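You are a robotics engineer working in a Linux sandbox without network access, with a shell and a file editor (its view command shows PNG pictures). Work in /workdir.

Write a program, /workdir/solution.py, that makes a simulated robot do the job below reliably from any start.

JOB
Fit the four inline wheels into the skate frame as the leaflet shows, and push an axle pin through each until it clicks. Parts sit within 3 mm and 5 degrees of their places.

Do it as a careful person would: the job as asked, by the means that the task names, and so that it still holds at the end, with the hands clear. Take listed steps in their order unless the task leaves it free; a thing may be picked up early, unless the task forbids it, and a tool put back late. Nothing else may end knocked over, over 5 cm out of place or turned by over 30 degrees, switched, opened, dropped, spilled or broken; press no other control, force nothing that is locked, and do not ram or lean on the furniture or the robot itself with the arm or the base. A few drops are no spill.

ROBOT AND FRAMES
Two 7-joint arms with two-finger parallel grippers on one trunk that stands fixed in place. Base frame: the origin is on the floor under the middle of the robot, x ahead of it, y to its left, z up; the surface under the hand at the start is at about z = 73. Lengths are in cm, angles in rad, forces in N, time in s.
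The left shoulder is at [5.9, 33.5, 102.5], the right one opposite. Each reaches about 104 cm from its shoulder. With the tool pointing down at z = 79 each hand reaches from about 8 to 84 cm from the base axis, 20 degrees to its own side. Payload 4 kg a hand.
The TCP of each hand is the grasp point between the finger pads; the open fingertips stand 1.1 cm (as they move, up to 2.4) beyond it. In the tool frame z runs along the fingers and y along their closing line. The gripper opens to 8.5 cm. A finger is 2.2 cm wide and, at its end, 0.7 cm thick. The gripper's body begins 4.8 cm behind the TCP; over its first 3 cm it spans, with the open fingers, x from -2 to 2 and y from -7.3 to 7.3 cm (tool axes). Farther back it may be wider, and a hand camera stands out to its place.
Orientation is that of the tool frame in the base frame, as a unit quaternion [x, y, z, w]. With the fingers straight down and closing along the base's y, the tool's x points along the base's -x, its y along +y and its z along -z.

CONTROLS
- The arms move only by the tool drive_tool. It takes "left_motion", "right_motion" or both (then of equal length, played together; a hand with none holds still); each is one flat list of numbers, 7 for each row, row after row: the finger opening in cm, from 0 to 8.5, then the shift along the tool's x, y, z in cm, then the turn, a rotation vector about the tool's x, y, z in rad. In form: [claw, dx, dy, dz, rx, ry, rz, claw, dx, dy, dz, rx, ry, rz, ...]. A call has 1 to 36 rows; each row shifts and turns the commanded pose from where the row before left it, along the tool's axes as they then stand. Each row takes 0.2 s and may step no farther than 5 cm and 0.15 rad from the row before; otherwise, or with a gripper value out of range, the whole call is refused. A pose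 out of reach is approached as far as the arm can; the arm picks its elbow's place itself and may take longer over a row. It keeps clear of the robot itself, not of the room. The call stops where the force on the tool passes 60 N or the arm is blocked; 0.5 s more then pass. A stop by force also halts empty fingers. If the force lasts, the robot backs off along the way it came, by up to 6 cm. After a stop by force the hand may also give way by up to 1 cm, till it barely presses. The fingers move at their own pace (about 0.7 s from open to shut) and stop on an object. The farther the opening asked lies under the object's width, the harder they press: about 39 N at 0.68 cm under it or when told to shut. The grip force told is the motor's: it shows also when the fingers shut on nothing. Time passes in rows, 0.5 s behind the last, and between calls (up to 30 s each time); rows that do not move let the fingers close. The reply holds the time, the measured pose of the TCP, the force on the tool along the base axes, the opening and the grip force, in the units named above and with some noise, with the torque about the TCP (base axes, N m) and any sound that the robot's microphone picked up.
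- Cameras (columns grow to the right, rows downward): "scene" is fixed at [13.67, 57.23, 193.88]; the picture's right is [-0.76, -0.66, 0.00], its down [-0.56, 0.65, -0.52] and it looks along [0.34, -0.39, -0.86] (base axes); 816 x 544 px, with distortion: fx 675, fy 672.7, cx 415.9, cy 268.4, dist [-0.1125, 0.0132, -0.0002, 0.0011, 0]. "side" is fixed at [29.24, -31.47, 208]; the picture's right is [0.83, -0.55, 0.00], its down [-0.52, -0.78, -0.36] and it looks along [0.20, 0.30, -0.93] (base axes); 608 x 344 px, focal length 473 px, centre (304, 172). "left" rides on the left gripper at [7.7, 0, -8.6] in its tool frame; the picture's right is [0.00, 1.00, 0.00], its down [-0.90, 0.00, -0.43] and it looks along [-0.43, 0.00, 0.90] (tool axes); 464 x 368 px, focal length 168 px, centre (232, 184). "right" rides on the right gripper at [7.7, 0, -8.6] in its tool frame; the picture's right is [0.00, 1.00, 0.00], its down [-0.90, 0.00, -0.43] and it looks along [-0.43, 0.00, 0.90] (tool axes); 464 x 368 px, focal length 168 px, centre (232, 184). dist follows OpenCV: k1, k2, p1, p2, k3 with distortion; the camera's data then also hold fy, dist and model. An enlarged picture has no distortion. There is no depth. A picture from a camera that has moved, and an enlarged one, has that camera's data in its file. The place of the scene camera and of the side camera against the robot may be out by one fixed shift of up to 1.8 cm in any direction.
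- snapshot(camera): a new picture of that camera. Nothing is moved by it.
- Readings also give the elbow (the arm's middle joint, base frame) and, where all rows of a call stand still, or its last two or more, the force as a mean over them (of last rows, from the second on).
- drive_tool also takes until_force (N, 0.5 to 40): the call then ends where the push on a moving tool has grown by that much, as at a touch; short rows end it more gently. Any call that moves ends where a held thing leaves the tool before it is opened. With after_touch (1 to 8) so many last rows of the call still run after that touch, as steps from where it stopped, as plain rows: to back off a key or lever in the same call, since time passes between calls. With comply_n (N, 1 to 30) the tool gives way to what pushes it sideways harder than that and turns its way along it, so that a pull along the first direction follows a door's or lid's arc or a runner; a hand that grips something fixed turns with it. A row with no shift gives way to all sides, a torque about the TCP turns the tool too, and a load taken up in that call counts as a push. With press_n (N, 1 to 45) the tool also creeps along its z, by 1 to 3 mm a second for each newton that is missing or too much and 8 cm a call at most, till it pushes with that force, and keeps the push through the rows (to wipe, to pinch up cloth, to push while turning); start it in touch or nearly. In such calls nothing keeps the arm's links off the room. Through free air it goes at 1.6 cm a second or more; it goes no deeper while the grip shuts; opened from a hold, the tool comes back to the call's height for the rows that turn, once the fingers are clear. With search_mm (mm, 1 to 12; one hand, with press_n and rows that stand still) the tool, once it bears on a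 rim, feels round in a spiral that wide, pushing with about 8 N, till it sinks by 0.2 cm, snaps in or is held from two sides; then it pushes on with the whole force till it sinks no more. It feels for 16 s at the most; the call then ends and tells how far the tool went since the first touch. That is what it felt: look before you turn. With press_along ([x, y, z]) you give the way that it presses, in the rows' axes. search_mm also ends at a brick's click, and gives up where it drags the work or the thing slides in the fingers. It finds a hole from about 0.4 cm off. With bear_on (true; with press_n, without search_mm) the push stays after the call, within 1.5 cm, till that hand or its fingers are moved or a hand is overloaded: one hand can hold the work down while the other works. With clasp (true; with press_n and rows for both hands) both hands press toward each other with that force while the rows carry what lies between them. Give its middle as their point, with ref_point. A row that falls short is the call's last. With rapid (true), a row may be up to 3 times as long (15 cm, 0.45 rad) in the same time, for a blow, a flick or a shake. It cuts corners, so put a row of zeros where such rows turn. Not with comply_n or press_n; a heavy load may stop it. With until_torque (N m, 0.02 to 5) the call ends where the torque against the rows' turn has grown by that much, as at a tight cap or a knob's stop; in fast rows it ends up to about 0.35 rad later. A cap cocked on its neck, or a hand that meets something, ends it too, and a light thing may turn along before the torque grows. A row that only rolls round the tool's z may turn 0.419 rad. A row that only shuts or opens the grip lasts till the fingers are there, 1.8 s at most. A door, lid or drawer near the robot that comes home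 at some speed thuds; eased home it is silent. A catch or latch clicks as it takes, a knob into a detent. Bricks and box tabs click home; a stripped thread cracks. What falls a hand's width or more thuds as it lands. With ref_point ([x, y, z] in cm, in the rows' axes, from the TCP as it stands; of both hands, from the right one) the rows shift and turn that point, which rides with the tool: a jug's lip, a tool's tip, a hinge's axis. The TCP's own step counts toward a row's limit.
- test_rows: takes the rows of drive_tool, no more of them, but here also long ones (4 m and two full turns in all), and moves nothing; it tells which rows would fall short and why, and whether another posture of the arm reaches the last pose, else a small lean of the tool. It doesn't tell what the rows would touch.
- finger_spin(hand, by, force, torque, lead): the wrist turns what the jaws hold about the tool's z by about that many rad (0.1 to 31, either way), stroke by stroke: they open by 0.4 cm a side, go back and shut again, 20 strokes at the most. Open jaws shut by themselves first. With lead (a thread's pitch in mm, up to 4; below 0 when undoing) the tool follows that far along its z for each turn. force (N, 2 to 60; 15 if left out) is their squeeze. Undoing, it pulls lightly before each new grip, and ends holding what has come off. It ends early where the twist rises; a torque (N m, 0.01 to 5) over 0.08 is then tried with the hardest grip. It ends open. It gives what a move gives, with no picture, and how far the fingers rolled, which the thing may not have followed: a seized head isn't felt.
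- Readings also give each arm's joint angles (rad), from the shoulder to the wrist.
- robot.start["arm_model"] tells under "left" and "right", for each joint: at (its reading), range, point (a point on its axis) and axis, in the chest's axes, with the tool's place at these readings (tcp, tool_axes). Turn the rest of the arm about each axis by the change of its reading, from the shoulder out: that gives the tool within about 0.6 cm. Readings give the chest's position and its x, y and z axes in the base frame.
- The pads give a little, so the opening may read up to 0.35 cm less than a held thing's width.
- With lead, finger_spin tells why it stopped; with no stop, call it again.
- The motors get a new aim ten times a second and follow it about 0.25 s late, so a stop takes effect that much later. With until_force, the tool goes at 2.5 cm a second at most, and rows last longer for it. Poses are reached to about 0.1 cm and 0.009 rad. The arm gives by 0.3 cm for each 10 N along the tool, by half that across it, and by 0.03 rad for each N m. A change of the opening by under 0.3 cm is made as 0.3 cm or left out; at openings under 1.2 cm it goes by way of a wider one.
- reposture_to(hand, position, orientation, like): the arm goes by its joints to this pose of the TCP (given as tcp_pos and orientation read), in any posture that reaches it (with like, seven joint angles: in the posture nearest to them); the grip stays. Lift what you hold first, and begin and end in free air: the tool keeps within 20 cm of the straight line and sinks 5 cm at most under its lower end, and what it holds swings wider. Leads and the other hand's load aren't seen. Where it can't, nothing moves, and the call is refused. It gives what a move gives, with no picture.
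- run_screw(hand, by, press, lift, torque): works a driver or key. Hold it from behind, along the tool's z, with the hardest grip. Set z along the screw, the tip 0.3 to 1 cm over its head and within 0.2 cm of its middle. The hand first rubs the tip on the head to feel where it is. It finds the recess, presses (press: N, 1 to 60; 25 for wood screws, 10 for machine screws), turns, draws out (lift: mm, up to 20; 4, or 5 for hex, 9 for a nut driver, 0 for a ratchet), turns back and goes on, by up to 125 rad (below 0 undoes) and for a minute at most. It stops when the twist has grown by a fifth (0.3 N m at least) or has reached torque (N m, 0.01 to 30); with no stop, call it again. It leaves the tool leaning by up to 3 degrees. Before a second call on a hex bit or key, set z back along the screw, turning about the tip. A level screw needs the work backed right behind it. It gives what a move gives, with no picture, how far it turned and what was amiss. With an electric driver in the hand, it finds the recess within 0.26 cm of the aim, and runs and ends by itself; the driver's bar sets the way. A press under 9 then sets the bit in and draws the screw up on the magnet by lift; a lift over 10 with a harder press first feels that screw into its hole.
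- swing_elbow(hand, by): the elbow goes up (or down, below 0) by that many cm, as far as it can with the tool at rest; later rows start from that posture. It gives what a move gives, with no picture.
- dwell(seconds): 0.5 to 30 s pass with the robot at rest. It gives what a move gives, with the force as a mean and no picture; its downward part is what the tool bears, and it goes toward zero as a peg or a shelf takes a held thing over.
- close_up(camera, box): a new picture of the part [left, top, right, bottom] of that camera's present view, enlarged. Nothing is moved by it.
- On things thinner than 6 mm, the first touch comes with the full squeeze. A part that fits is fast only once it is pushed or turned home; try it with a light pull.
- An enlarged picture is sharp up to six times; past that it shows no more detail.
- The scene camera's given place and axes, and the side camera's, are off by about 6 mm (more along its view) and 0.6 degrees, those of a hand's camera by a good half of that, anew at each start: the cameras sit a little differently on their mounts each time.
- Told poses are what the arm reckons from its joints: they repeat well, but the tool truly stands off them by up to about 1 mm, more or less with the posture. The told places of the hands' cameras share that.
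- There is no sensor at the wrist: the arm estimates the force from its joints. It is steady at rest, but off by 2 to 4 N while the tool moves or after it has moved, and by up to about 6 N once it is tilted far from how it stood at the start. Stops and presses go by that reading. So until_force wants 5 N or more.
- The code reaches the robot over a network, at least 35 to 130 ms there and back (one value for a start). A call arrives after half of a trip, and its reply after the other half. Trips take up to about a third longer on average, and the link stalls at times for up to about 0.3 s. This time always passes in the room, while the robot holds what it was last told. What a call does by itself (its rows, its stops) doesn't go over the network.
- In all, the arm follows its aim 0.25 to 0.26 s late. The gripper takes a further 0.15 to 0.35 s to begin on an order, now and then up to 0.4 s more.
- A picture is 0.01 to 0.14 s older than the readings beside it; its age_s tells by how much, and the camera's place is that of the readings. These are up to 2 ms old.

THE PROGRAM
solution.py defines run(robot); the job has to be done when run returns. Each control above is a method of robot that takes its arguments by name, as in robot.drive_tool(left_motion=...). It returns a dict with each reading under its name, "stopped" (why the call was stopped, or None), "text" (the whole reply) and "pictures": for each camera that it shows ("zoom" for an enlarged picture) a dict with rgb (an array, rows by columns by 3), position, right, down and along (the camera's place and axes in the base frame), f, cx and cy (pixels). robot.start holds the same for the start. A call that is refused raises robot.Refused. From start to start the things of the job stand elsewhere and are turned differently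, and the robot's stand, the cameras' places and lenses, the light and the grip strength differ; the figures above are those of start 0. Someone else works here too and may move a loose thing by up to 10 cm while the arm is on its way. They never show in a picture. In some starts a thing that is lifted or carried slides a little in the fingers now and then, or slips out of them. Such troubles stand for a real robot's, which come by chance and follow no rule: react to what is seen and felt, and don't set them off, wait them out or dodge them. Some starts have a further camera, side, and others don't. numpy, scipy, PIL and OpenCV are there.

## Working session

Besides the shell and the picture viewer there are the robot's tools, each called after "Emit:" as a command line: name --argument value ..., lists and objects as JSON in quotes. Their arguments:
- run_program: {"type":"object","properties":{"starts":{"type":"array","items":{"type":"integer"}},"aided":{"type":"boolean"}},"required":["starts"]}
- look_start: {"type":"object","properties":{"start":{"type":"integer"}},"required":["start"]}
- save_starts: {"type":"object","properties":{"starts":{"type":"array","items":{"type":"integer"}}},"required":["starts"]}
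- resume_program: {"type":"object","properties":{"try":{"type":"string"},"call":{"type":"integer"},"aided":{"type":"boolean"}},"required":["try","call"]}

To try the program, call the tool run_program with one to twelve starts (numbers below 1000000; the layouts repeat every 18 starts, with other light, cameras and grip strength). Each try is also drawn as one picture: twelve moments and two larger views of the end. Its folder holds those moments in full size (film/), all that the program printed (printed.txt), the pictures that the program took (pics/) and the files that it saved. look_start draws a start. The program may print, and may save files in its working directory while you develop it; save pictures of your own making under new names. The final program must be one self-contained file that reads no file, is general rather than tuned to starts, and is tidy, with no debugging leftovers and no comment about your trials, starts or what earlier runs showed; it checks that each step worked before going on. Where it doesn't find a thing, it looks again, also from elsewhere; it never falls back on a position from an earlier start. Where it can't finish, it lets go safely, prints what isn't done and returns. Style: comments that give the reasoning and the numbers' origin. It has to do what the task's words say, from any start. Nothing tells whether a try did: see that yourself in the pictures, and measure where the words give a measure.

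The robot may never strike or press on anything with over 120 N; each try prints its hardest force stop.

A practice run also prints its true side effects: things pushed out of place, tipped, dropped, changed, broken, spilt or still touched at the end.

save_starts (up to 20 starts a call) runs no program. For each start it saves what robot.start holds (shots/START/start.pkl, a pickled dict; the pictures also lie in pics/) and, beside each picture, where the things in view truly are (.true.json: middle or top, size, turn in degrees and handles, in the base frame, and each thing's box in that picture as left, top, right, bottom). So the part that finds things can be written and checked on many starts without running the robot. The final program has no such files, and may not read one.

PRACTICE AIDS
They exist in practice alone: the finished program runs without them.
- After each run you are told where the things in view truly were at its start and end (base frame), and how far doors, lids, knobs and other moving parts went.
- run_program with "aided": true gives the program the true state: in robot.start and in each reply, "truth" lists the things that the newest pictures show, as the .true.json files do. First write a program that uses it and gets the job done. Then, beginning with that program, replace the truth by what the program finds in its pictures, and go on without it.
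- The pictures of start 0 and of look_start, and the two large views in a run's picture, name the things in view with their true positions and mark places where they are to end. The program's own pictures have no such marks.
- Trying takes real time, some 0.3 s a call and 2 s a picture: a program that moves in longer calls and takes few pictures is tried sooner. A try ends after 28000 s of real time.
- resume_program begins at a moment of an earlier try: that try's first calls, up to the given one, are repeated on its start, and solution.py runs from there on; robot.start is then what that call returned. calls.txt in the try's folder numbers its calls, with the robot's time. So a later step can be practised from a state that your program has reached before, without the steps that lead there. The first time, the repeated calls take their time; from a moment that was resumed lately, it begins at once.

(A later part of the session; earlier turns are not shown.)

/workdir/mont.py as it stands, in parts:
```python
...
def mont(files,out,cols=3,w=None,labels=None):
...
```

```bash
cd /workdir && ls && cat lib0.py && ls runs
```

```text
geo.py
lib0.py
mont.py
pics
runs
shots
solution.py
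start0
summ.py
v
import numpy as np, pickle
from scipy.spatial.transform import Rotation as Rot
from PIL import Image
def save(p,n):
    Image.fromarray(np.asarray(p['rgb']).astype(np.uint8)).save(n+'.png')
    pickle.dump(p,open(n+'.pkl','wb'))
def down(yaw, pitch=0.0):
    # tool z down; tool -x points along yaw; pitch>0 leans the fingers toward yaw
    R0=np.array([[-1,0,0],[0,1,0],[0,0,-1.]])
    return Rot.from_euler('z',yaw).as_matrix()@Rot.from_euler('y',-pitch).as_matrix()@R0
class Bot:
    def __init__(s,robot):
        s.r=robot; s.last=dict(robot.start); s.claw={'left':8.5,'right':8.5}
    def upd(s,r):
        for k,v in r.items():
            if k not in('pictures',): s.last[k]=v
        extra(r)
        return r
    def pose(s,h):
        return np.array(s.last[h+'_tcp_pos'],float),Rot.from_quat(s.last[h+'_orientation']).as_matrix()
    def rows(s,h,p,R,claw,step=3.0,rstep=0.13,still=0,n=None):
        p0,R0=s.pose(h)
        rv=Rot.from_matrix(R0.T@R).as_rotvec()
        if n is None: n=max(1,int(np.ceil(max(np.linalg.norm(p-p0)/step,np.linalg.norm(rv)/rstep))))
        out=[];Rc=R0
        for i in range(n):
            out.append([claw,*(Rc.T@(p-p0)/n),*(rv/n)])
            Rc=Rc@Rot.from_rotvec(rv/n).as_matrix()
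        out+=[[claw,0,0,0,0,0,0]]*still
        return out
    def move(s,h,p=None,R=None,claw=None,step=3.0,rstep=0.13,still=0,n=None,**kw):
        p0,R0=s.pose(h)
        p=p0 if p is None else np.array(p,float); R=R0 if R is None else R
        if claw is not None: s.claw[h]=claw
        rows=s.rows(h,p,R,s.claw[h],step,rstep,still,n)
        for i in range(0,len(rows),36):
            r=s.upd(s.r.drive_tool(**{h+'_motion':[float(x) for row in rows[i:i+36] for x in row]},**kw))
            if r['stopped']: break
        p1,R1=s.pose(h)
        print(h,'t',r['t'],'to',np.round(p,2),'err',np.round(p1-p,2),'rot',np.round(Rot.from_matrix(R1@R.T).as_rotvec(),4),'F',r[h+'_contact_force'],'open',r[h+'_opening'],r[h+'_grasp_force'],'stop',r['stopped'],list(r['pictures']))
        return r
    def look(s,h,pt,half,name):
        p,R=s.pose(h)
        c=p+R@np.array([7.7,0,-8.6]); 
        d=R.T@(np.array(pt)-c)
        x=d@[0,1,0];y=d@[-.903,0,-.43];z=d@[-.43,0,.903]
        u=232+168*x/z;v=184+168*y/z;w=168*half/z
        box=[max(0,u-w),max(0,v-w*.79),min(464,u+w),min(368,v+w*.79)]
        r=s.r.close_up(camera=h,box=[float(b) for b in box])
        print(name,r['text'],box,r['pictures']['zoom']['f'])
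        save(r['pictures']['zoom'],name)
        return r['pictures']['zoom']
    def snap(s,cam,name):
        r=s.r.snapshot(camera=cam); save(r['pictures'][cam],name); return r['pictures'][cam]
def extra(r):
    x=[l for l in r['text'].split('\n') if not l.startswith(('t:','chest','left_','right_','left joints','right joints'))]
    if x: print('   EXTRA',x,[k for k in r if not k.startswith(('left_','right_')) and k not in ('stopped', 'text', 't', 'chest position', 'chest axes', 'truth', 'pictures')])
def tr(robot):
    rr=robot.snapshot(camera='scene');print('   ',[(t['name'][:8],t['centre'],t['yaw'],t['tilt']) for t in rr['truth'] if 'frame' in t['name'] or (t['centre'][2]>79 and 'pin' in t['name'])])
002_start0
003_start9
004_start9
005_start9
006_start9
007_start9
008_start9
009_start9
010_start9
011_start9
012_start1
012_start13
012_start3
```

```bash
cd /workdir && cat geo.py && cat mont.py && cat summ.py && python3 summ.py | head -80
```

```text
import pickle,numpy as np,cv2
from scipy.optimize import least_squares
from scipy.spatial.transform import Rotation as Rot
from scipy.ndimage import map_coordinates,gaussian_filter
D='runs/003_start9/'
P={n:pickle.load(open(D+n+'.pkl','rb')) for n in 'a0 a1 a2 a3 a4 a5 a6 a7 a8 a9 b0 b1 b2 c1 c2 c3 d0 d1 d2'.split()}
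def cam(p,e):
    R=np.array([p['right'],p['down'],p['along']]).T
    return np.array(p['position'])+R@e[:3], R@Rot.from_rotvec(e[3:6]).as_matrix()
def proj(p,X,e):
    c,R=cam(p,e);d=(X-c)@R
    return np.stack([p['cx']+p['f']*d[...,0]/d[...,2],p['cy']+p['f']*d[...,1]/d[...,2]],-1)
th=np.linspace(0,2*np.pi,48,endpoint=False)
def ring(q,k,w,r=None):
    x,y,yaw,pitch,zh,wo,wi,ro=q[:8]
    a=np.array([np.cos(yaw),np.sin(yaw),0]);n=np.array([-a[1],a[0],0])
    ww={2:wo,-2:-wo,1:wi,-1:-wi}[w]
    c=np.array([x,y,zh])+a*(k-1.5)*pitch+n*ww
    r=ro if r is None else r
    return c+r*(np.cos(th)[:,None]*a+np.sin(th)[:,None]*np.array([0,0,1]))
# n = (-sin,cos) -> toward -x = robot side is +
views={'a1':[(0,2),(1,2),(2,2),(3,2),(1,-1),(2,-1)],'a2':[(2,2),(3,2),(2,-1),(3,-1)],'a3':[(0,2),(1,2),(1,-1)],'a7':[(0,2),(1,2),(2,2),(3,2)],'a8':[(2,2)],'a9':[(3,2)],'b1':[(0,-2),(1,-2),(2,-2),(3,-2)],'b2':[(2,-2)]}
q=np.array([61.5,9.7,np.radians(87),7.4,80.6,1.65,1.3,.85,0,0,0,0,0,0.])
obs=[]
for n,v in views.items():
    p=P[n];g=cv2.cvtColor(p['rgb'],cv2.COLOR_RGB2GRAY)
    # dark blobs
    for k,w in v:
        uv=proj(p,ring(q,k,w),q[8:]);c=uv.mean(0);r=np.ptp(uv,axis=0).max()
        x0,y0=np.maximum(0,(c-r*1.1).astype(int));x1,y1=(c+r*1.1).astype(int)
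        sub=gaussian_filter(g[y0:y1,x0:x1].astype(float),.7)
        lo=np.percentile(sub,4);hi=np.median(sub)
        m=(sub<lo+(hi-lo)*.5).astype(np.uint8)
        cs,_=cv2.findContours(m,cv2.RETR_EXTERNAL,cv2.CHAIN_APPROX_NONE)
        best=None
        for cc in cs:
            if len(cc)<20: continue
            el=cv2.fitEllipse(cc);A=cv2.contourArea(cc)
            fit=abs(A/(np.pi*el[1][0]*el[1][1]/4+1e-9)-1)
            if fit<.03 and max(el[1])>.6*r and max(el[1])<1.4*r:
                d=np.linalg.norm(np.array(el[0])+[x0,y0]-c)
                if best is None or d<best[0]: best=(d,el)
        if best: 
            el=best[1];obs.append((n,k,w,np.array(el[0])+[x0+.5,y0+.5],max(el[1])+1)); print(n,k,w,np.round(obs[-1][3]-c,1),round(max(el[1]),1),round(r,1))
def res(q):
    out=[]
    for n,k,w,c,d in obs:
        el=cv2.fitEllipse(proj(P[n],ring(q,k,w),q[8:]).astype(np.float32)*1)
        uv=proj(P[n],ring(q,k,w),q[8:])
        s=168/P[n]['f']*3
        out+=[*((uv.max(0)+uv.min(0))/2-c)*s,(np.max(np.linalg.norm(uv[:,None]-uv[None],axis=2))-d)*s]
    return np.r_[out,q[8:11]/.3*.3,q[11:]/.005*.3]
r=least_squares(res,q,diff_step=None);q=r.x
print(np.round(q,3),np.degrees(q[2]));print(np.round(r.fun,2))
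e=q[8:]
def onz(n,uv,z,scale=650/464):
    p=P[n];c,R=cam(p,e);uv=np.array(uv)/scale
    d=R@np.array([(uv[0]-p['cx'])/p['f'],(uv[1]-p['cy'])/p['f'],1]);X=c+d*(z-c[2])/d[2];return X
def loc(X):
    a=np.array([np.cos(q[2]),np.sin(q[2]),0]);n=np.array([-a[1],a[0],0]);d=X-[q[0],q[1],0];return np.round([d@a,d@n,X[2]],2)
print('top edges a5',[loc(onz('a5',(300,v-515),81.7)) for v in (694,712,843,862)])
print('ends a4',[loc(onz('a4',uv,81.7)) for uv in ((12,146),(623,151),(36,231),(599,235))])
for z in (73.8,74,74.2):print('base a4',[loc(onz('a4',uv,z)) for uv in ((117,113),(522,117),(147,270),(491,273))])
print('pin c2',[np.round(onz('c2',uv,75.3),2) for uv in ((319,22),(319,28),(319,138),(319,390),(262,80),(375,80),(291,150),(346,150),(294,355),(343,355),(311,390),(327,390))])
print('rest c2',[np.round(onz('c2',uv,75.4),2) for uv in ((258,169),(379,169),(262,343),(376,343),(289,200),(349,200))])
import sys
from PIL import Image, ImageDraw
def mont(files,out,cols=3,w=None,labels=None):
    ims=[Image.open(f).convert('RGB') if isinstance(f,str) else f for f in files]
    if w: ims=[i.resize((w,int(i.height*w/i.width)),Image.LANCZOS) for i in ims]
    W=max(i.width for i in ims);H=max(i.height for i in ims)
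    rows=(len(ims)+cols-1)//cols
    M=Image.new('RGB',(W*cols,H*rows))
    d=ImageDraw.Draw(M)
    for k,i in enumerate(ims):
        M.paste(i,((k%cols)*W,(k//cols)*H))
        d.text(((k%cols)*W+3,(k//cols)*H+3),str(labels[k]) if labels else (files[k][-28:] if isinstance(files[k],str) else str(k)),fill=(255,255,0))
    M.save(out)
if __name__=='__main__':
    out=sys.argv[1];cols=int(sys.argv[2]);w=int(sys.argv[3]) or None
    mont(sys.argv[4:],out,cols,w)
import pickle, json, glob, numpy as np
for s in range(18):
    st=pickle.load(open(f'shots/{s}/start.pkl','rb'))
    if s==0:
        for k,v in st.items():
            if k!='pictures': print(k, v)
        print({k:{a:(b if a!='rgb' else b.shape) for a,b in v.items()} for k,v in st['pictures'].items()})
    print('=== start',s, list(st['pictures']), st['left_tcp_pos'], st['right_tcp_pos'], st['chest position'] if 'chest position' in st else None, st['pictures']['scene']['position'])
    seen={}
    for f in sorted(glob.glob(f'shots/{s}/pics/*.true.json')):
        for t in json.load(open(f))['things']:
            seen[(t['name'],tuple(t['centre']))]=t
    for k in sorted(seen):
        t=seen[k]; print('  ',t['name'],t['centre'],t['size'],t['yaw'],t['tilt'],t['foot_top_z'], {a:b for a,b in t.items() if a not in('name','centre','size','yaw','tilt','foot_top_z','box')} or '')
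stopped None
text t: 0.0
left_tcp_pos: [48.94, 23.56, 102.86]
left_orientation: [0.0, 1.0, 0.001, 0.0]
left_contact_force: [0.0, 0.0, 0.0]
left_wrist_torque: [0.0, 0.0, 0.0]
left_opening: 8.53
left_grasp_force: 0.0
left_joint angles: [-0.11, 0.374, -0.469, 1.497, 0.173, 1.312, 2.765]
left_elbow: [20.89, 35.3, 141.82]
right_tcp_pos: [50.51, -19.99, 99.45]
right_orientation: [0.0, 1.0, 0.0, 0.0]
right_contact_force: [0.0, 0.0, 0.0]
right_wrist_torque: [0.0, 0.0, 0.0]
right_opening: 8.53
right_grasp_force: 0.0
right_joint angles: [-0.25, 0.557, -0.871, 1.484, 0.433, 1.304, 2.48]
right_elbow: [27.0, -39.11, 138.51]
chest position: [-0.0, 0.0, 102.48]
chest axes: [[1.0, 0.0, 0.0], [0.0, 1.0, 0.0], [0.0, 0.0, 1.0]]
t 0.0
left_tcp_pos [48.94, 23.56, 102.86]
left_orientation [0.0, 1.0, 0.001, 0.0]
left_contact_force [0.0, 0.0, 0.0]
left_wrist_torque [0.0, 0.0, 0.0]
left_opening 8.53
left_grasp_force 0.0
left_joint angles [-0.11, 0.374, -0.469, 1.497, 0.173, 1.312, 2.765]
left_elbow [20.89, 35.3, 141.82]
right_tcp_pos [50.51, -19.99, 99.45]
right_orientation [0.0, 1.0, 0.0, 0.0]
right_contact_force [0.0, 0.0, 0.0]
right_wrist_torque [0.0, 0.0, 0.0]
right_opening 8.53
right_grasp_force 0.0
right_joint angles [-0.25, 0.557, -0.871, 1.484, 0.433, 1.304, 2.48]
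right_elbow [27.0, -39.11, 138.51]
chest position [-0.0, 0.0, 102.48]
chest axes [[1.0, 0.0, 0.0], [0.0, 1.0, 0.0], [0.0, 0.0, 1.0]]
arm_model {'left': {'at': [-0.1103, 0.37298, -0.47002, 1.49802, 0.17296, 1.31231, 2.76478], 'range': [[-3.05433, 3.05433], [-2.19911, 2.19911], [-3.05433, 3.05433], [0.03491, 2.53073], [-3.05433, 3.05433], [-2.04204, 2.04204], [-3.05433, 3.05433]], 'point': [[6.0, 33.0, -12.84], [5.94, 33.53, 0.0], [13.49, 35.01, 19.59], [20.91, 35.26, 39.29], [39.44, 27.27, 34.05], [48.96, 23.49, 31.33], [48.95, 23.5, 14.59]], 'axis': [[0.0, 0.0, -1.0], [-0.11, 0.9939, 0.0], [0.3622, 0.0401, 0.9312], [0.321, 0.9326, -0.165], [0.8991, -0.3549, -0.2563], [0.3675, 0.93, 0.0014], [-0.0002, 0.0016, -1.0]], 'slides': [False, False, False, False, False, False, False], 'tcp': [48.95, 23.53, 0.38], 'tool_axes': [[-1.0, -0.0004, 0.0002], [-0.0004, 1.0, 0.0016], [-0.0002, 0.0016, -1.0]]}, 'right': {'at': [-0.24958, 0.55659, -0.87109, 1.48405, 0.43249, 1.30324, 2.47941], 'range': [[-3.05433, 3.05433], [-2.19911, 2.19911], [-3.05433, 3.05433], [0.03491, 2.53073], [-3.05433, 3.05433], [-2.04204, 2.04204], [-3.05433, 3.05433]], 'point': [[6.0, -33.0, -12.84], [5.87, -33.52, 0.0], [16.48, -36.88, 17.86], [26.95, -39.13, 35.98], [42.5, -26.28, 30.71], [50.55, -19.99, 27.9], [50.52, -19.98, 11.15]], 'axis': [[0.0, 0.0, 1.0], [0.247, 0.969, 0.0], [-0.512, 0.1305, -0.849], [-0.4703, 0.7845, 0.4042], [-0.7605, -0.5927, 0.2653], [-0.6147, 0.7888, 0.0001], [0.0009, 0.0006, 1.0]], 'slides': [False, False, False, False, False, False, False], 'tcp': [50.51, -19.99, -3.05], 'tool_axes': [[-1.0, 0.0003, 0.0009], [0.0003, 1.0, -0.0006], [-0.0009, -0.0006, -1.0]]}}
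{'scene': {'position': array([ 13.67,  57.23, 193.88]), 'right': array([-0.755 , -0.6557,  0.    ]), 'down': array([-0.5614,  0.6465, -0.5166]), 'along': array([ 0.3387, -0.39  , -0.8562]), 'f': 675.0, 'cx': 415.9, 'cy': 268.4, 'fy': 672.7, 'dist': array([-0.1125,  0.0132, -0.0002,  0.0011,  0.    ]), 'model': 'radial', 'age_s': 0.021, 'rgb': (544, 816, 3)}, 'right': {'position': array([ 42.87, -19.95, 108.01]), 'right': array([ 1.3e-03,  1.0e+00, -4.0e-04]), 'down': array([ 0.9031, -0.001 ,  0.4295]), 'along': array([ 0.4295, -0.001 , -0.9031]), 'f': 168.1, 'cx': 232.0, 'cy': 184.0, 'age_s': 0.044, 'rgb': (368, 464, 3)}, 'left': {'position': array([ 41.21,  23.53, 111.51]), 'right': array([0.    , 1.    , 0.0018]), 'down': array([ 9.028e-01, -7.000e-04,  4.301e-01]), 'along': array([ 0.4301,  0.0016, -0.9028]), 'f': 168.1, 'cx': 232.0, 'cy': 184.0, 'age_s': 0.021, 'rgb': (368, 464, 3)}, 'side': {'position': array([ 29.24, -31.47, 208.  ]), 'right': array([ 0.8338, -0.5521,  0.    ]), 'down': array([-0.5158, -0.7789, -0.3567]), 'along': array([ 0.1969,  0.2974, -0.9342]), 'f': 472.6, 'cx': 304.0, 'cy': 172.0, 'age_s': 0.022, 'rgb': (344, 608, 3)}}
=== start 0 ['scene', 'right', 'left', 'side'] [48.94, 23.56, 102.86] [50.51, -19.99, 99.45] [-0.0, 0.0, 102.48] [ 13.67  57.23 193.88]
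   axle pin [58.1, -34.9, 75.3] [1.6, 1.6, 4.7] -112.0 90 [74.5, 76.1] 
   axle pin [60.0, -30.5, 75.3] [1.6, 1.6, 4.7] -112.0 90 [74.5, 76.1] 
   axle pin [61.8, -26.1, 75.3] [1.6, 1.6, 4.7] -112.0 90 [74.5, 76.1] 
   axle pin [63.6, -21.6, 75.3] [1.6, 1.6, 4.7] -112.0 90 [74.5, 76.1] 
   axle pin board [59.8, -27.9, 74.2] [20.0, 10.0, 2.4] -112.0 0 [73.0, 75.4] 
   orange inline wheel [60.3, 28.9, 77.4] [7.0, 7.0, 2.4] -91.0 90 [73.9, 80.9] 
   orange inline wheel [70.0, 39.1, 77.4] [7.0, 7.0, 2.4] -91.0 90 [73.9, 80.9] 
   skate frame [71.1, 9.9, 77.4] [27.6, 9.0, 8.8] 165.0 0 [73.0, 81.7] 
   skate wheel board [65.2, 34.0, 74.1] [20.0, 18.0, 2.2] -91.0 0 [73.0, 75.2] 
   teal inline wheel [60.5, 39.3, 77.4] [7.0, 7.0, 2.4] -91.0 90 [73.9, 80.9] 
   teal inline wheel [69.9, 28.7, 77.4] [7.0, 7.0, 2.4] -91.0 90 [73.9, 80.9] 
=== start 1 ['scene', 'right', 'left', 'side'] [49.33, 22.8, 100.72] [43.98, -13.46, 107.76] [0.01, -0.0, 102.48] [ 65.2  -71.96 141.02]
   axle pin [48.5, -22.1, 75.3] [1.6, 1.6, 4.7] -57.0 90 [74.5, 76.1] 
   axle pin [51.1, -26.1, 75.3] [1.6, 1.6, 4.7] -57.0 90 [74.5, 76.1] 
   axle pin [53.7, -30.2, 75.3] [1.6, 1.6, 4.7] -57.0 90 [74.5, 76.1] 
   axle pin [56.3, -34.2, 75.3] [1.6, 1.6, 4.7] -57.0 90 [74.5, 76.1] 
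   axle pin board [51.4, -28.8, 74.2] [20.0, 10.0, 2.4] -57.0 0 [73.0, 75.4] 
   orange inline wheel [49.9, 27.0, 77.4] [7.0, 7.0, 2.4] -74.0 90 [73.9, 80.9] 
   orange inline wheel [56.2, 39.7, 77.4] [7.0, 7.0, 2.4] -74.0 90 [73.9, 80.9] 
   skate frame [53.9, 4.2, 77.4] [27.6, 9.0, 8.8] -41.0 0 [73.0, 81.7] 
   skate wheel board [53.0, 33.3, 74.1] [20.0, 18.0, 2.2] -74.0 0 [73.0, 75.2] 
   teal inline wheel [47.0, 37.0, 77.4] [7.0, 7.0, 2.4] -74.0 90 [73.9, 80.9] 
   teal inline wheel [59.1, 29.7, 77.4] [7.0, 7.0, 2.4] -74.0 90 [73.9, 80.9] 
=== start 2 ['scene', 'right', 'left', 'side'] [49.18, 23.18, 105.69] [44.37, -12.1, 108.08] [-0.01, -0.01, 102.46] [ 49.53  54.51 165.07]
   axle pin [63.9, -18.3, 75.3] [1.6, 1.6, 4.7] -86.0 90 [74.5, 76.1] 
   axle pin [64.3, -23.1, 75.3] [1.6, 1.6, 4.7] -86.0 90 [74.5, 76.1] 
   axle pin [64.6, -27.8, 75.3] [1.6, 1.6, 4.7] -86.0 90 [74.5, 76.1] 
   axle pin [64.9, -32.6, 75.3] [1.6, 1.6, 4.7] -86.0 90 [74.5, 76.1] 
   axle pin board [63.3, -25.5, 74.2] [20.0, 10.0, 2.4] -86.0 0 [73.0, 75.4] 
   orange inline wheel [62.8, 27.2, 77.4] [7.0, 7.0, 2.4] -86.0 90 [73.9, 80.9] 
   orange inline wheel [71.6, 38.3, 77.4] [7.0, 7.0, 2.4] -86.0 90 [73.9, 80.9] 
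   skate frame [59.0, 3.7, 77.4] [27.6, 9.0, 8.8] 78.0 0 [73.0, 81.7] 
   skate wheel board [67.2, 32.7, 74.1] [20.0, 18.0, 2.2] -86.0 0 [73.0, 75.2] 
   teal inline wheel [62.0, 37.6, 77.4] [7.0, 7.0, 2.4] -86.0 90 [73.9, 80.9] 
   teal inline wheel [72.3, 27.9, 77.4] [7.0, 7.0, 2.4] -86.0 90 [73.9, 80.9] 
=== start 3 ['scene', 'right', 'left', 'side'] [48.59, 24.43, 107.1] [43.66, -14.45, 107.39] [-0.01, -0.01, 102.5] [ 26.54  71.84 137.29]
   axle pin [63.7, -19.4, 75.3] [1.6, 1.6, 4.7] -86.0 90 [74.5, 76.1] 
   axle pin [64.1, -24.2, 75.3] [1.6, 1.6, 4.7] -86.0 90 [74.5, 76.1] Traceback (most recent call last):
  File "/workdir/summ.py", line 14, in <module>
    t=seen[k]; print('  ',t['name'],t['centre'],t['size'],t['yaw'],t['tilt'],t['foot_top_z'], {a:b for a,b in t.items() if a not in('name','centre','size','yaw','tilt','foot_top_z','box')} or '')
               ~~~~~^^^^^^^^^^^^^^^^^^^^^^^^^^^^^^^^^^^^^^^^^^^^^^^^^^^^^^^^^^^^^^^^^^^^^^^^^^^^^^^^^^^^^^^^^^^^^^^^^^^^^^^^^^^^^^^^^^^^^^^^^^^^^^^^^^^^^^^^^^^^^^^^^^^^^^^^^^^^^^^^^^^^^^^^^^^^^^^
BrokenPipeError: [Errno 32] Broken pipe
```

```bash
cd /workdir && cat > ld.py <<'EOF'
import pickle,numpy as np
from PIL import Image
from mont import mont
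L={s:pickle.load(open(f'runs/012_start{s}/log.pkl','rb')) for s in (1,3,13)}
def im(p): return Image.fromarray(np.asarray(p['rgb']).astype(np.uint8))
EOF
python3 -c "
from ld import *
print(L[1].keys())
mont([im(L[s][h+'_'+k]) for s in (1,3,13) for h,k in (('left','f'),('left','fb'),('right','fb'))],'v/a.png',3,None)
mont([im(L[1]['left_'+k]) for k in ('fl','fr','o6.0','o4.5','o2.4','o1.6')],'v/b.png',3,None)
"; ls start0/pics
```

```text
dict_keys(['truth', 'left_f', 'left_fb', 'left_fl', 'left_fr', 'left_o6.0', 'left_o4.5', 'left_o2.4', 'left_o1.6', 'left_fb2', 'left_v0', 'left_v1', 'left_v2', 'left_v3', 'left_v4', 'left_v5', 'left_v6', 'left_v7', 'left_v8', 'left_v9', 'left_v10', 'right_f', 'right_fb', 'right_fl', 'right_fr', 'right_o6.0', 'right_o4.5', 'right_o2.4', 'right_o1.6', 'right_fb2', 'right_v0', 'right_v1', 'right_v2', 'right_v3', 'right_v4', 'right_v5', 'right_v6', 'right_v7', 'right_v8', 'right_v9', 'right_v10'])
000_left.json
000_left.png
000_right.json
000_right.png
000_scene.json
000_scene.png
000_side.json
000_side.png
```

View /workdir/v/a.png

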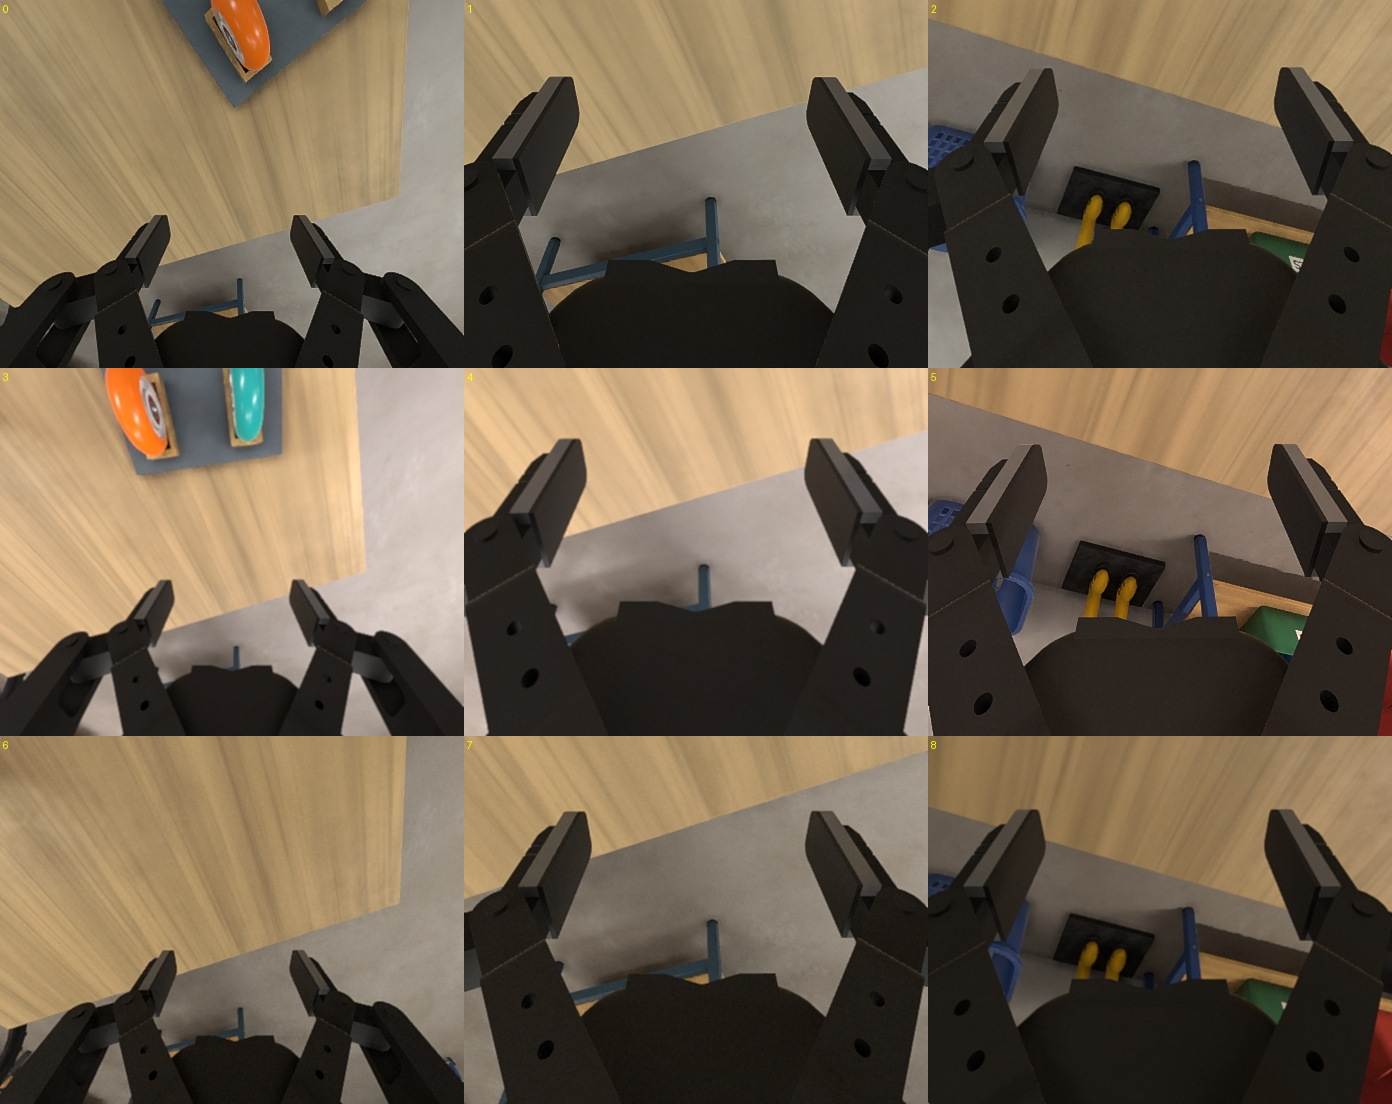

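View /workdir/v/b.png

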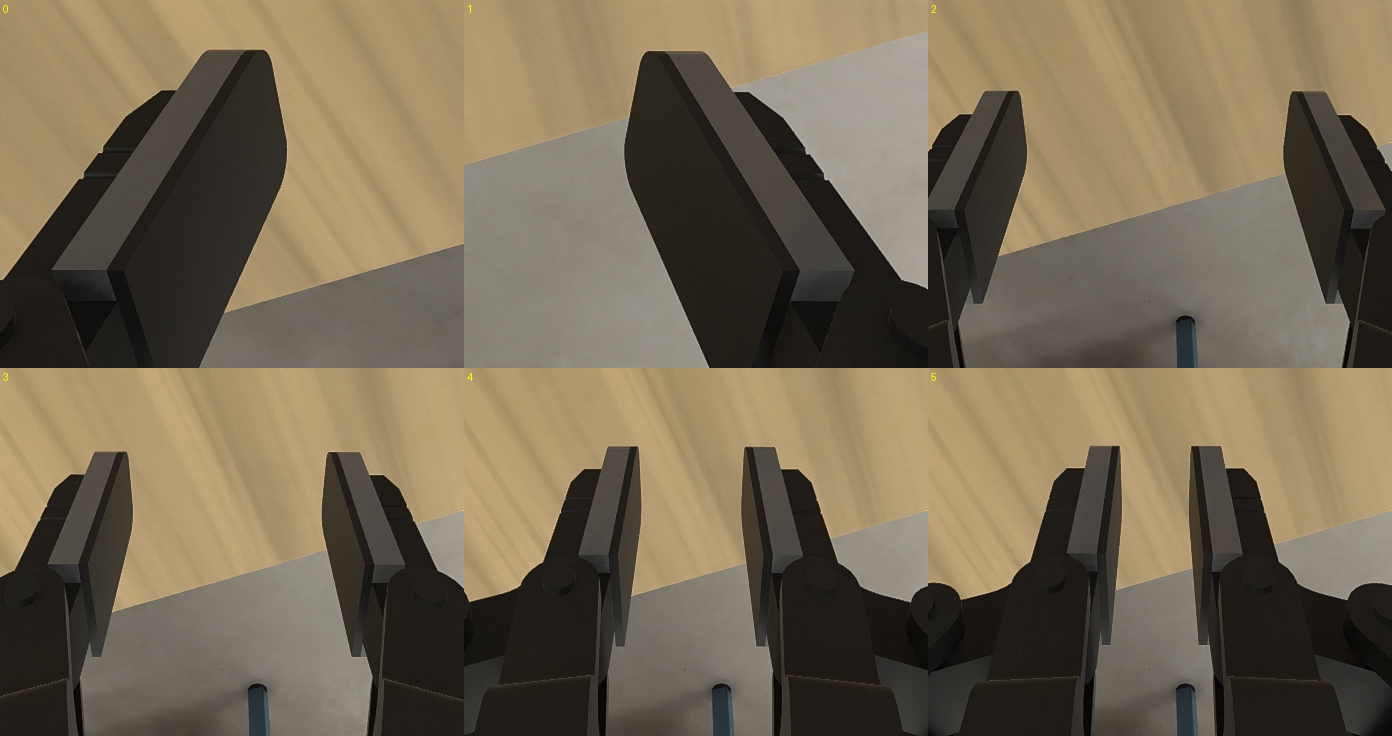

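```bash
cd /workdir && python3 -c "
from ld import *
mont([im(L[1]['left_v%d'%k]) for k in range(11)]+[im(L[13]['right_v3'])],'v/a.png',4,400)
for k in range(11):
    p=L[1]['left_v%d'%k]; print(k,p['f'],p['tcp'],p['quat'],p['position'])
print([t for t in L[1]['truth'] if 'frame' in t['name']])
"; python3 summ.py | grep -E "skate frame|leaflet|===" | cut -c1-150 | tail -60
```

```text
0 347.9 [50.51, 1.9, 91.39] [-0.293, 0.956, 0.0, -0.001] [ 44.07  -2.39 100.02]
1 348.3 [52.86, 0.29, 91.45] [-0.605, 0.796, -0.001, 0.001] [ 50.77  -7.09 100.12]
2 323.7 [53.94, 4.24, 91.38] [0.869, -0.495, 0.001, 0.002] [ 57.8   -2.33 100.03]
3 311.2 [51.95, 4.77, 91.38] [0.993, -0.12, -0.002, 0.001] [ 59.39   2.96 100.  ]
4 323.7 [53.88, 4.09, 91.38] [0.962, 0.274, 0.003, -0.002] [ 60.33   8.11 100.06]
5 334.9 [54.35, 6.1, 91.38] [0.779, 0.627, -0.002, -0.001] [ 55.98  13.65 100.02]
6 335.4 [52.93, 6.07, 91.36] [0.514, 0.858, -0.002, 0.001] [49.25 12.89 99.99]
7 321.3 [51.12, 9.49, 89.4] [0.507, 0.839, -0.1, 0.17] [46.21 18.72 94.44]
8 328.8 [52.66, -1.65, 91.43] [0.768, 0.623, 0.114, -0.094] [ 53.62   3.06 101.95]
9 389.2 [52.76, 0.28, 97.31] [-0.595, 0.79, 0.091, 0.118] [ 50.02  -9.23 103.33]
10 322.4 [47.82, -0.95, 87.47] [-0.336, 0.915, 0.075, 0.208] [39.67 -7.81 91.97]
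[{'name': 'skate frame', 'centre': [53.9, 4.2, 77.4], 'size': [27.6, 9.0, 8.8], 'yaw': -41.0, 'tilt': 0, 'foot_top_z': [73.0, 81.7]}]
=== start 0 ['scene', 'right', 'left', 'side'] [48.94, 23.56, 102.86] [50.51, -19.99, 99.45] [-0.0, 0.0, 102.48] [ 13.67  57.23 193.88]
   skate frame [71.1, 9.9, 77.4] [27.6, 9.0, 8.8] 165.0 0 [73.0, 81.7] 
=== start 1 ['scene', 'right', 'left', 'side'] [49.33, 22.8, 100.72] [43.98, -13.46, 107.76] [0.01, -0.0, 102.48] [ 65.2  -71.96 141.02]
   skate frame [53.9, 4.2, 77.4] [27.6, 9.0, 8.8] -41.0 0 [73.0, 81.7] 
=== start 2 ['scene', 'right', 'left', 'side'] [49.18, 23.18, 105.69] [44.37, -12.1, 108.08] [-0.01, -0.01, 102.46] [ 49.53  54.51 165.07]
   skate frame [59.0, 3.7, 77.4] [27.6, 9.0, 8.8] 78.0 0 [73.0, 81.7] 
=== start 3 ['scene', 'right', 'left', 'side'] [48.59, 24.43, 107.1] [43.66, -14.45, 107.39] [-0.01, -0.01, 102.5] [ 26.54  71.84 137.29]
   skate frame [57.3, 4.4, 77.4] [27.6, 9.0, 8.8] 136.0 0 [73.0, 81.7] 
=== start 4 ['scene', 'right', 'left', 'side'] [48.09, 25.32, 103.93] [44.9, -9.67, 105.35] [-0.01, 0.02, 102.48] [102.42  20.13 160.4 ]
   skate frame [55.6, 6.7, 77.4] [27.6, 9.0, 8.8] -170.0 0 [73.0, 81.7] 
=== start 5 ['scene', 'right', 'left', 'side'] [51.68, 27.58, 100.42] [53.26, -10.89, 102.15] [-0.01, 0.01, 102.48] [ 29.87 -59.58 147.69]
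   skate frame [58.0, 15.9, 77.4] [27.6, 9.0, 8.8] 170.0 0 [73.0, 81.7] 
=== start 6 ['scene', 'right', 'left', 'side'] [50.54, 19.91, 100.4] [54.94, -30.32, 99.54] [-0.01, 0.01, 102.47] [ 63.05 -72.44 141.36]
   skate frame [66.1, -5.8, 77.4] [27.6, 9.0, 8.8] -14.0 0 [73.0, 81.7] 
=== start 7 ['scene', 'right', 'left', 'side'] [45.77, 29.31, 109.68] [52.68, -13.43, 99.79] [0.01, -0.0, 102.46] [  5.98  99.03 161.85]
   skate frame [61.3, 8.7, 77.4] [27.6, 9.0, 8.8] -21.0 0 [73.0, 81.7] 
=== start 8 ['scene', 'right', 'left', 'side'] [45.64, 5.72, 99.32] [46.25, -28.55, 106.3] [0.0, -0.0, 102.5] [ 74.7  -59.79 160.72]
   skate frame [58.0, -12.4, 77.4] [27.6, 9.0, 8.8] -161.0 0 [73.0, 81.7] 
=== start 9 ['scene', 'right', 'left', 'side'] [50.87, 35.85, 100.73] [51.89, -16.07, 99.45] [-0.01, 0.01, 102.46] [  3.49 -27.32 156.15]
   skate frame [61.5, 9.7, 77.4] [27.6, 9.0, 8.8] 87.0 0 [73.0, 81.7] 
=== start 10 ['scene', 'right', 'left', 'side'] [53.17, 11.23, 101.67] [47.8, -25.84, 103.83] [0.0, 0.0, 102.48] [  56.91 -107.43  167.19]
   skate frame [65.7, -10.3, 77.4] [27.6, 9.0, 8.8] 91.0 0 [73.0, 81.7] 
=== start 11 ['scene', 'right', 'left', 'side'] [43.19, 15.84, 109.54] [47.39, -26.62, 103.09] [0.01, 0.01, 102.47] [ 49.85 -74.93 135.18]
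   skate frame [71.5, 2.0, 77.4] [27.6, 9.0, 8.8] -14.0 0 [73.0, 81.7] 
=== start 12 ['scene', 'right', 'left', 'side'] [45.22, 8.35, 107.45] [52.86, -36.96, 100.32] [-0.0, 0.0, 102.48] [ 52.88  59.52 156.67]
   skate frame [72.0, -5.5, 77.4] [27.6, 9.0, 8.8] 75.0 0 [73.0, 81.7] 
=== start 13 ['scene', 'right', 'left', 'side'] [51.8, 16.65, 101.03] [46.98, -27.34, 100.77] [-0.01, -0.0, 102.49] [ 31.64  67.32 138.01]
   skate frame [54.5, -7.3, 77.4] [27.6, 9.0, 8.8] -52.0 0 [73.0, 81.7] 
   skate leaflet [89.1, 4.5, 86.3] [42.0, 19.3, 26.5] -100.0 0 [73.0, 99.5] 
=== start 14 ['scene', 'right', 'left', 'side'] [53.79, 32.22, 100.46] [43.71, -14.13, 105.44] [0.01, -0.01, 102.48] [ 23.31 111.73 165.89]
   skate frame [50.0, 9.7, 77.4] [27.6, 9.0, 8.8] -109.0 0 [73.0, 81.7] 
=== start 15 ['scene', 'right', 'left', 'side'] [47.64, 26.22, 102.63] [44.87, -10.22, 106.42] [0.02, -0.01, 102.49] [ 45.42  90.84 192.5 ]
   skate frame [63.0, 16.0, 77.4] [27.6, 9.0, 8.8] -176.0 0 [73.0, 81.7] 
=== start 16 ['scene', 'right', 'left', 'side'] [53.1, 43.71, 98.79] [37.5, -2.74, 108.95] [0.0, 0.0, 102.48] [ 91.11  64.98 155.7 ]
   skate frame [62.4, 16.4, 77.4] [27.6, 9.0, 8.8] -127.0 0 [73.0, 81.7] 
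=== start 17 ['scene', 'right', 'left', 'side'] [51.23, 27.15, 101.49] [43.81, -14.0, 104.47] [-0.01, -0.01, 102.47] [ 89.15  57.55 151.86]
   skate frame [63.6, 3.8, 77.4] [27.6, 9.0, 8.8] 78.0 0 [73.0, 81.7] 
```

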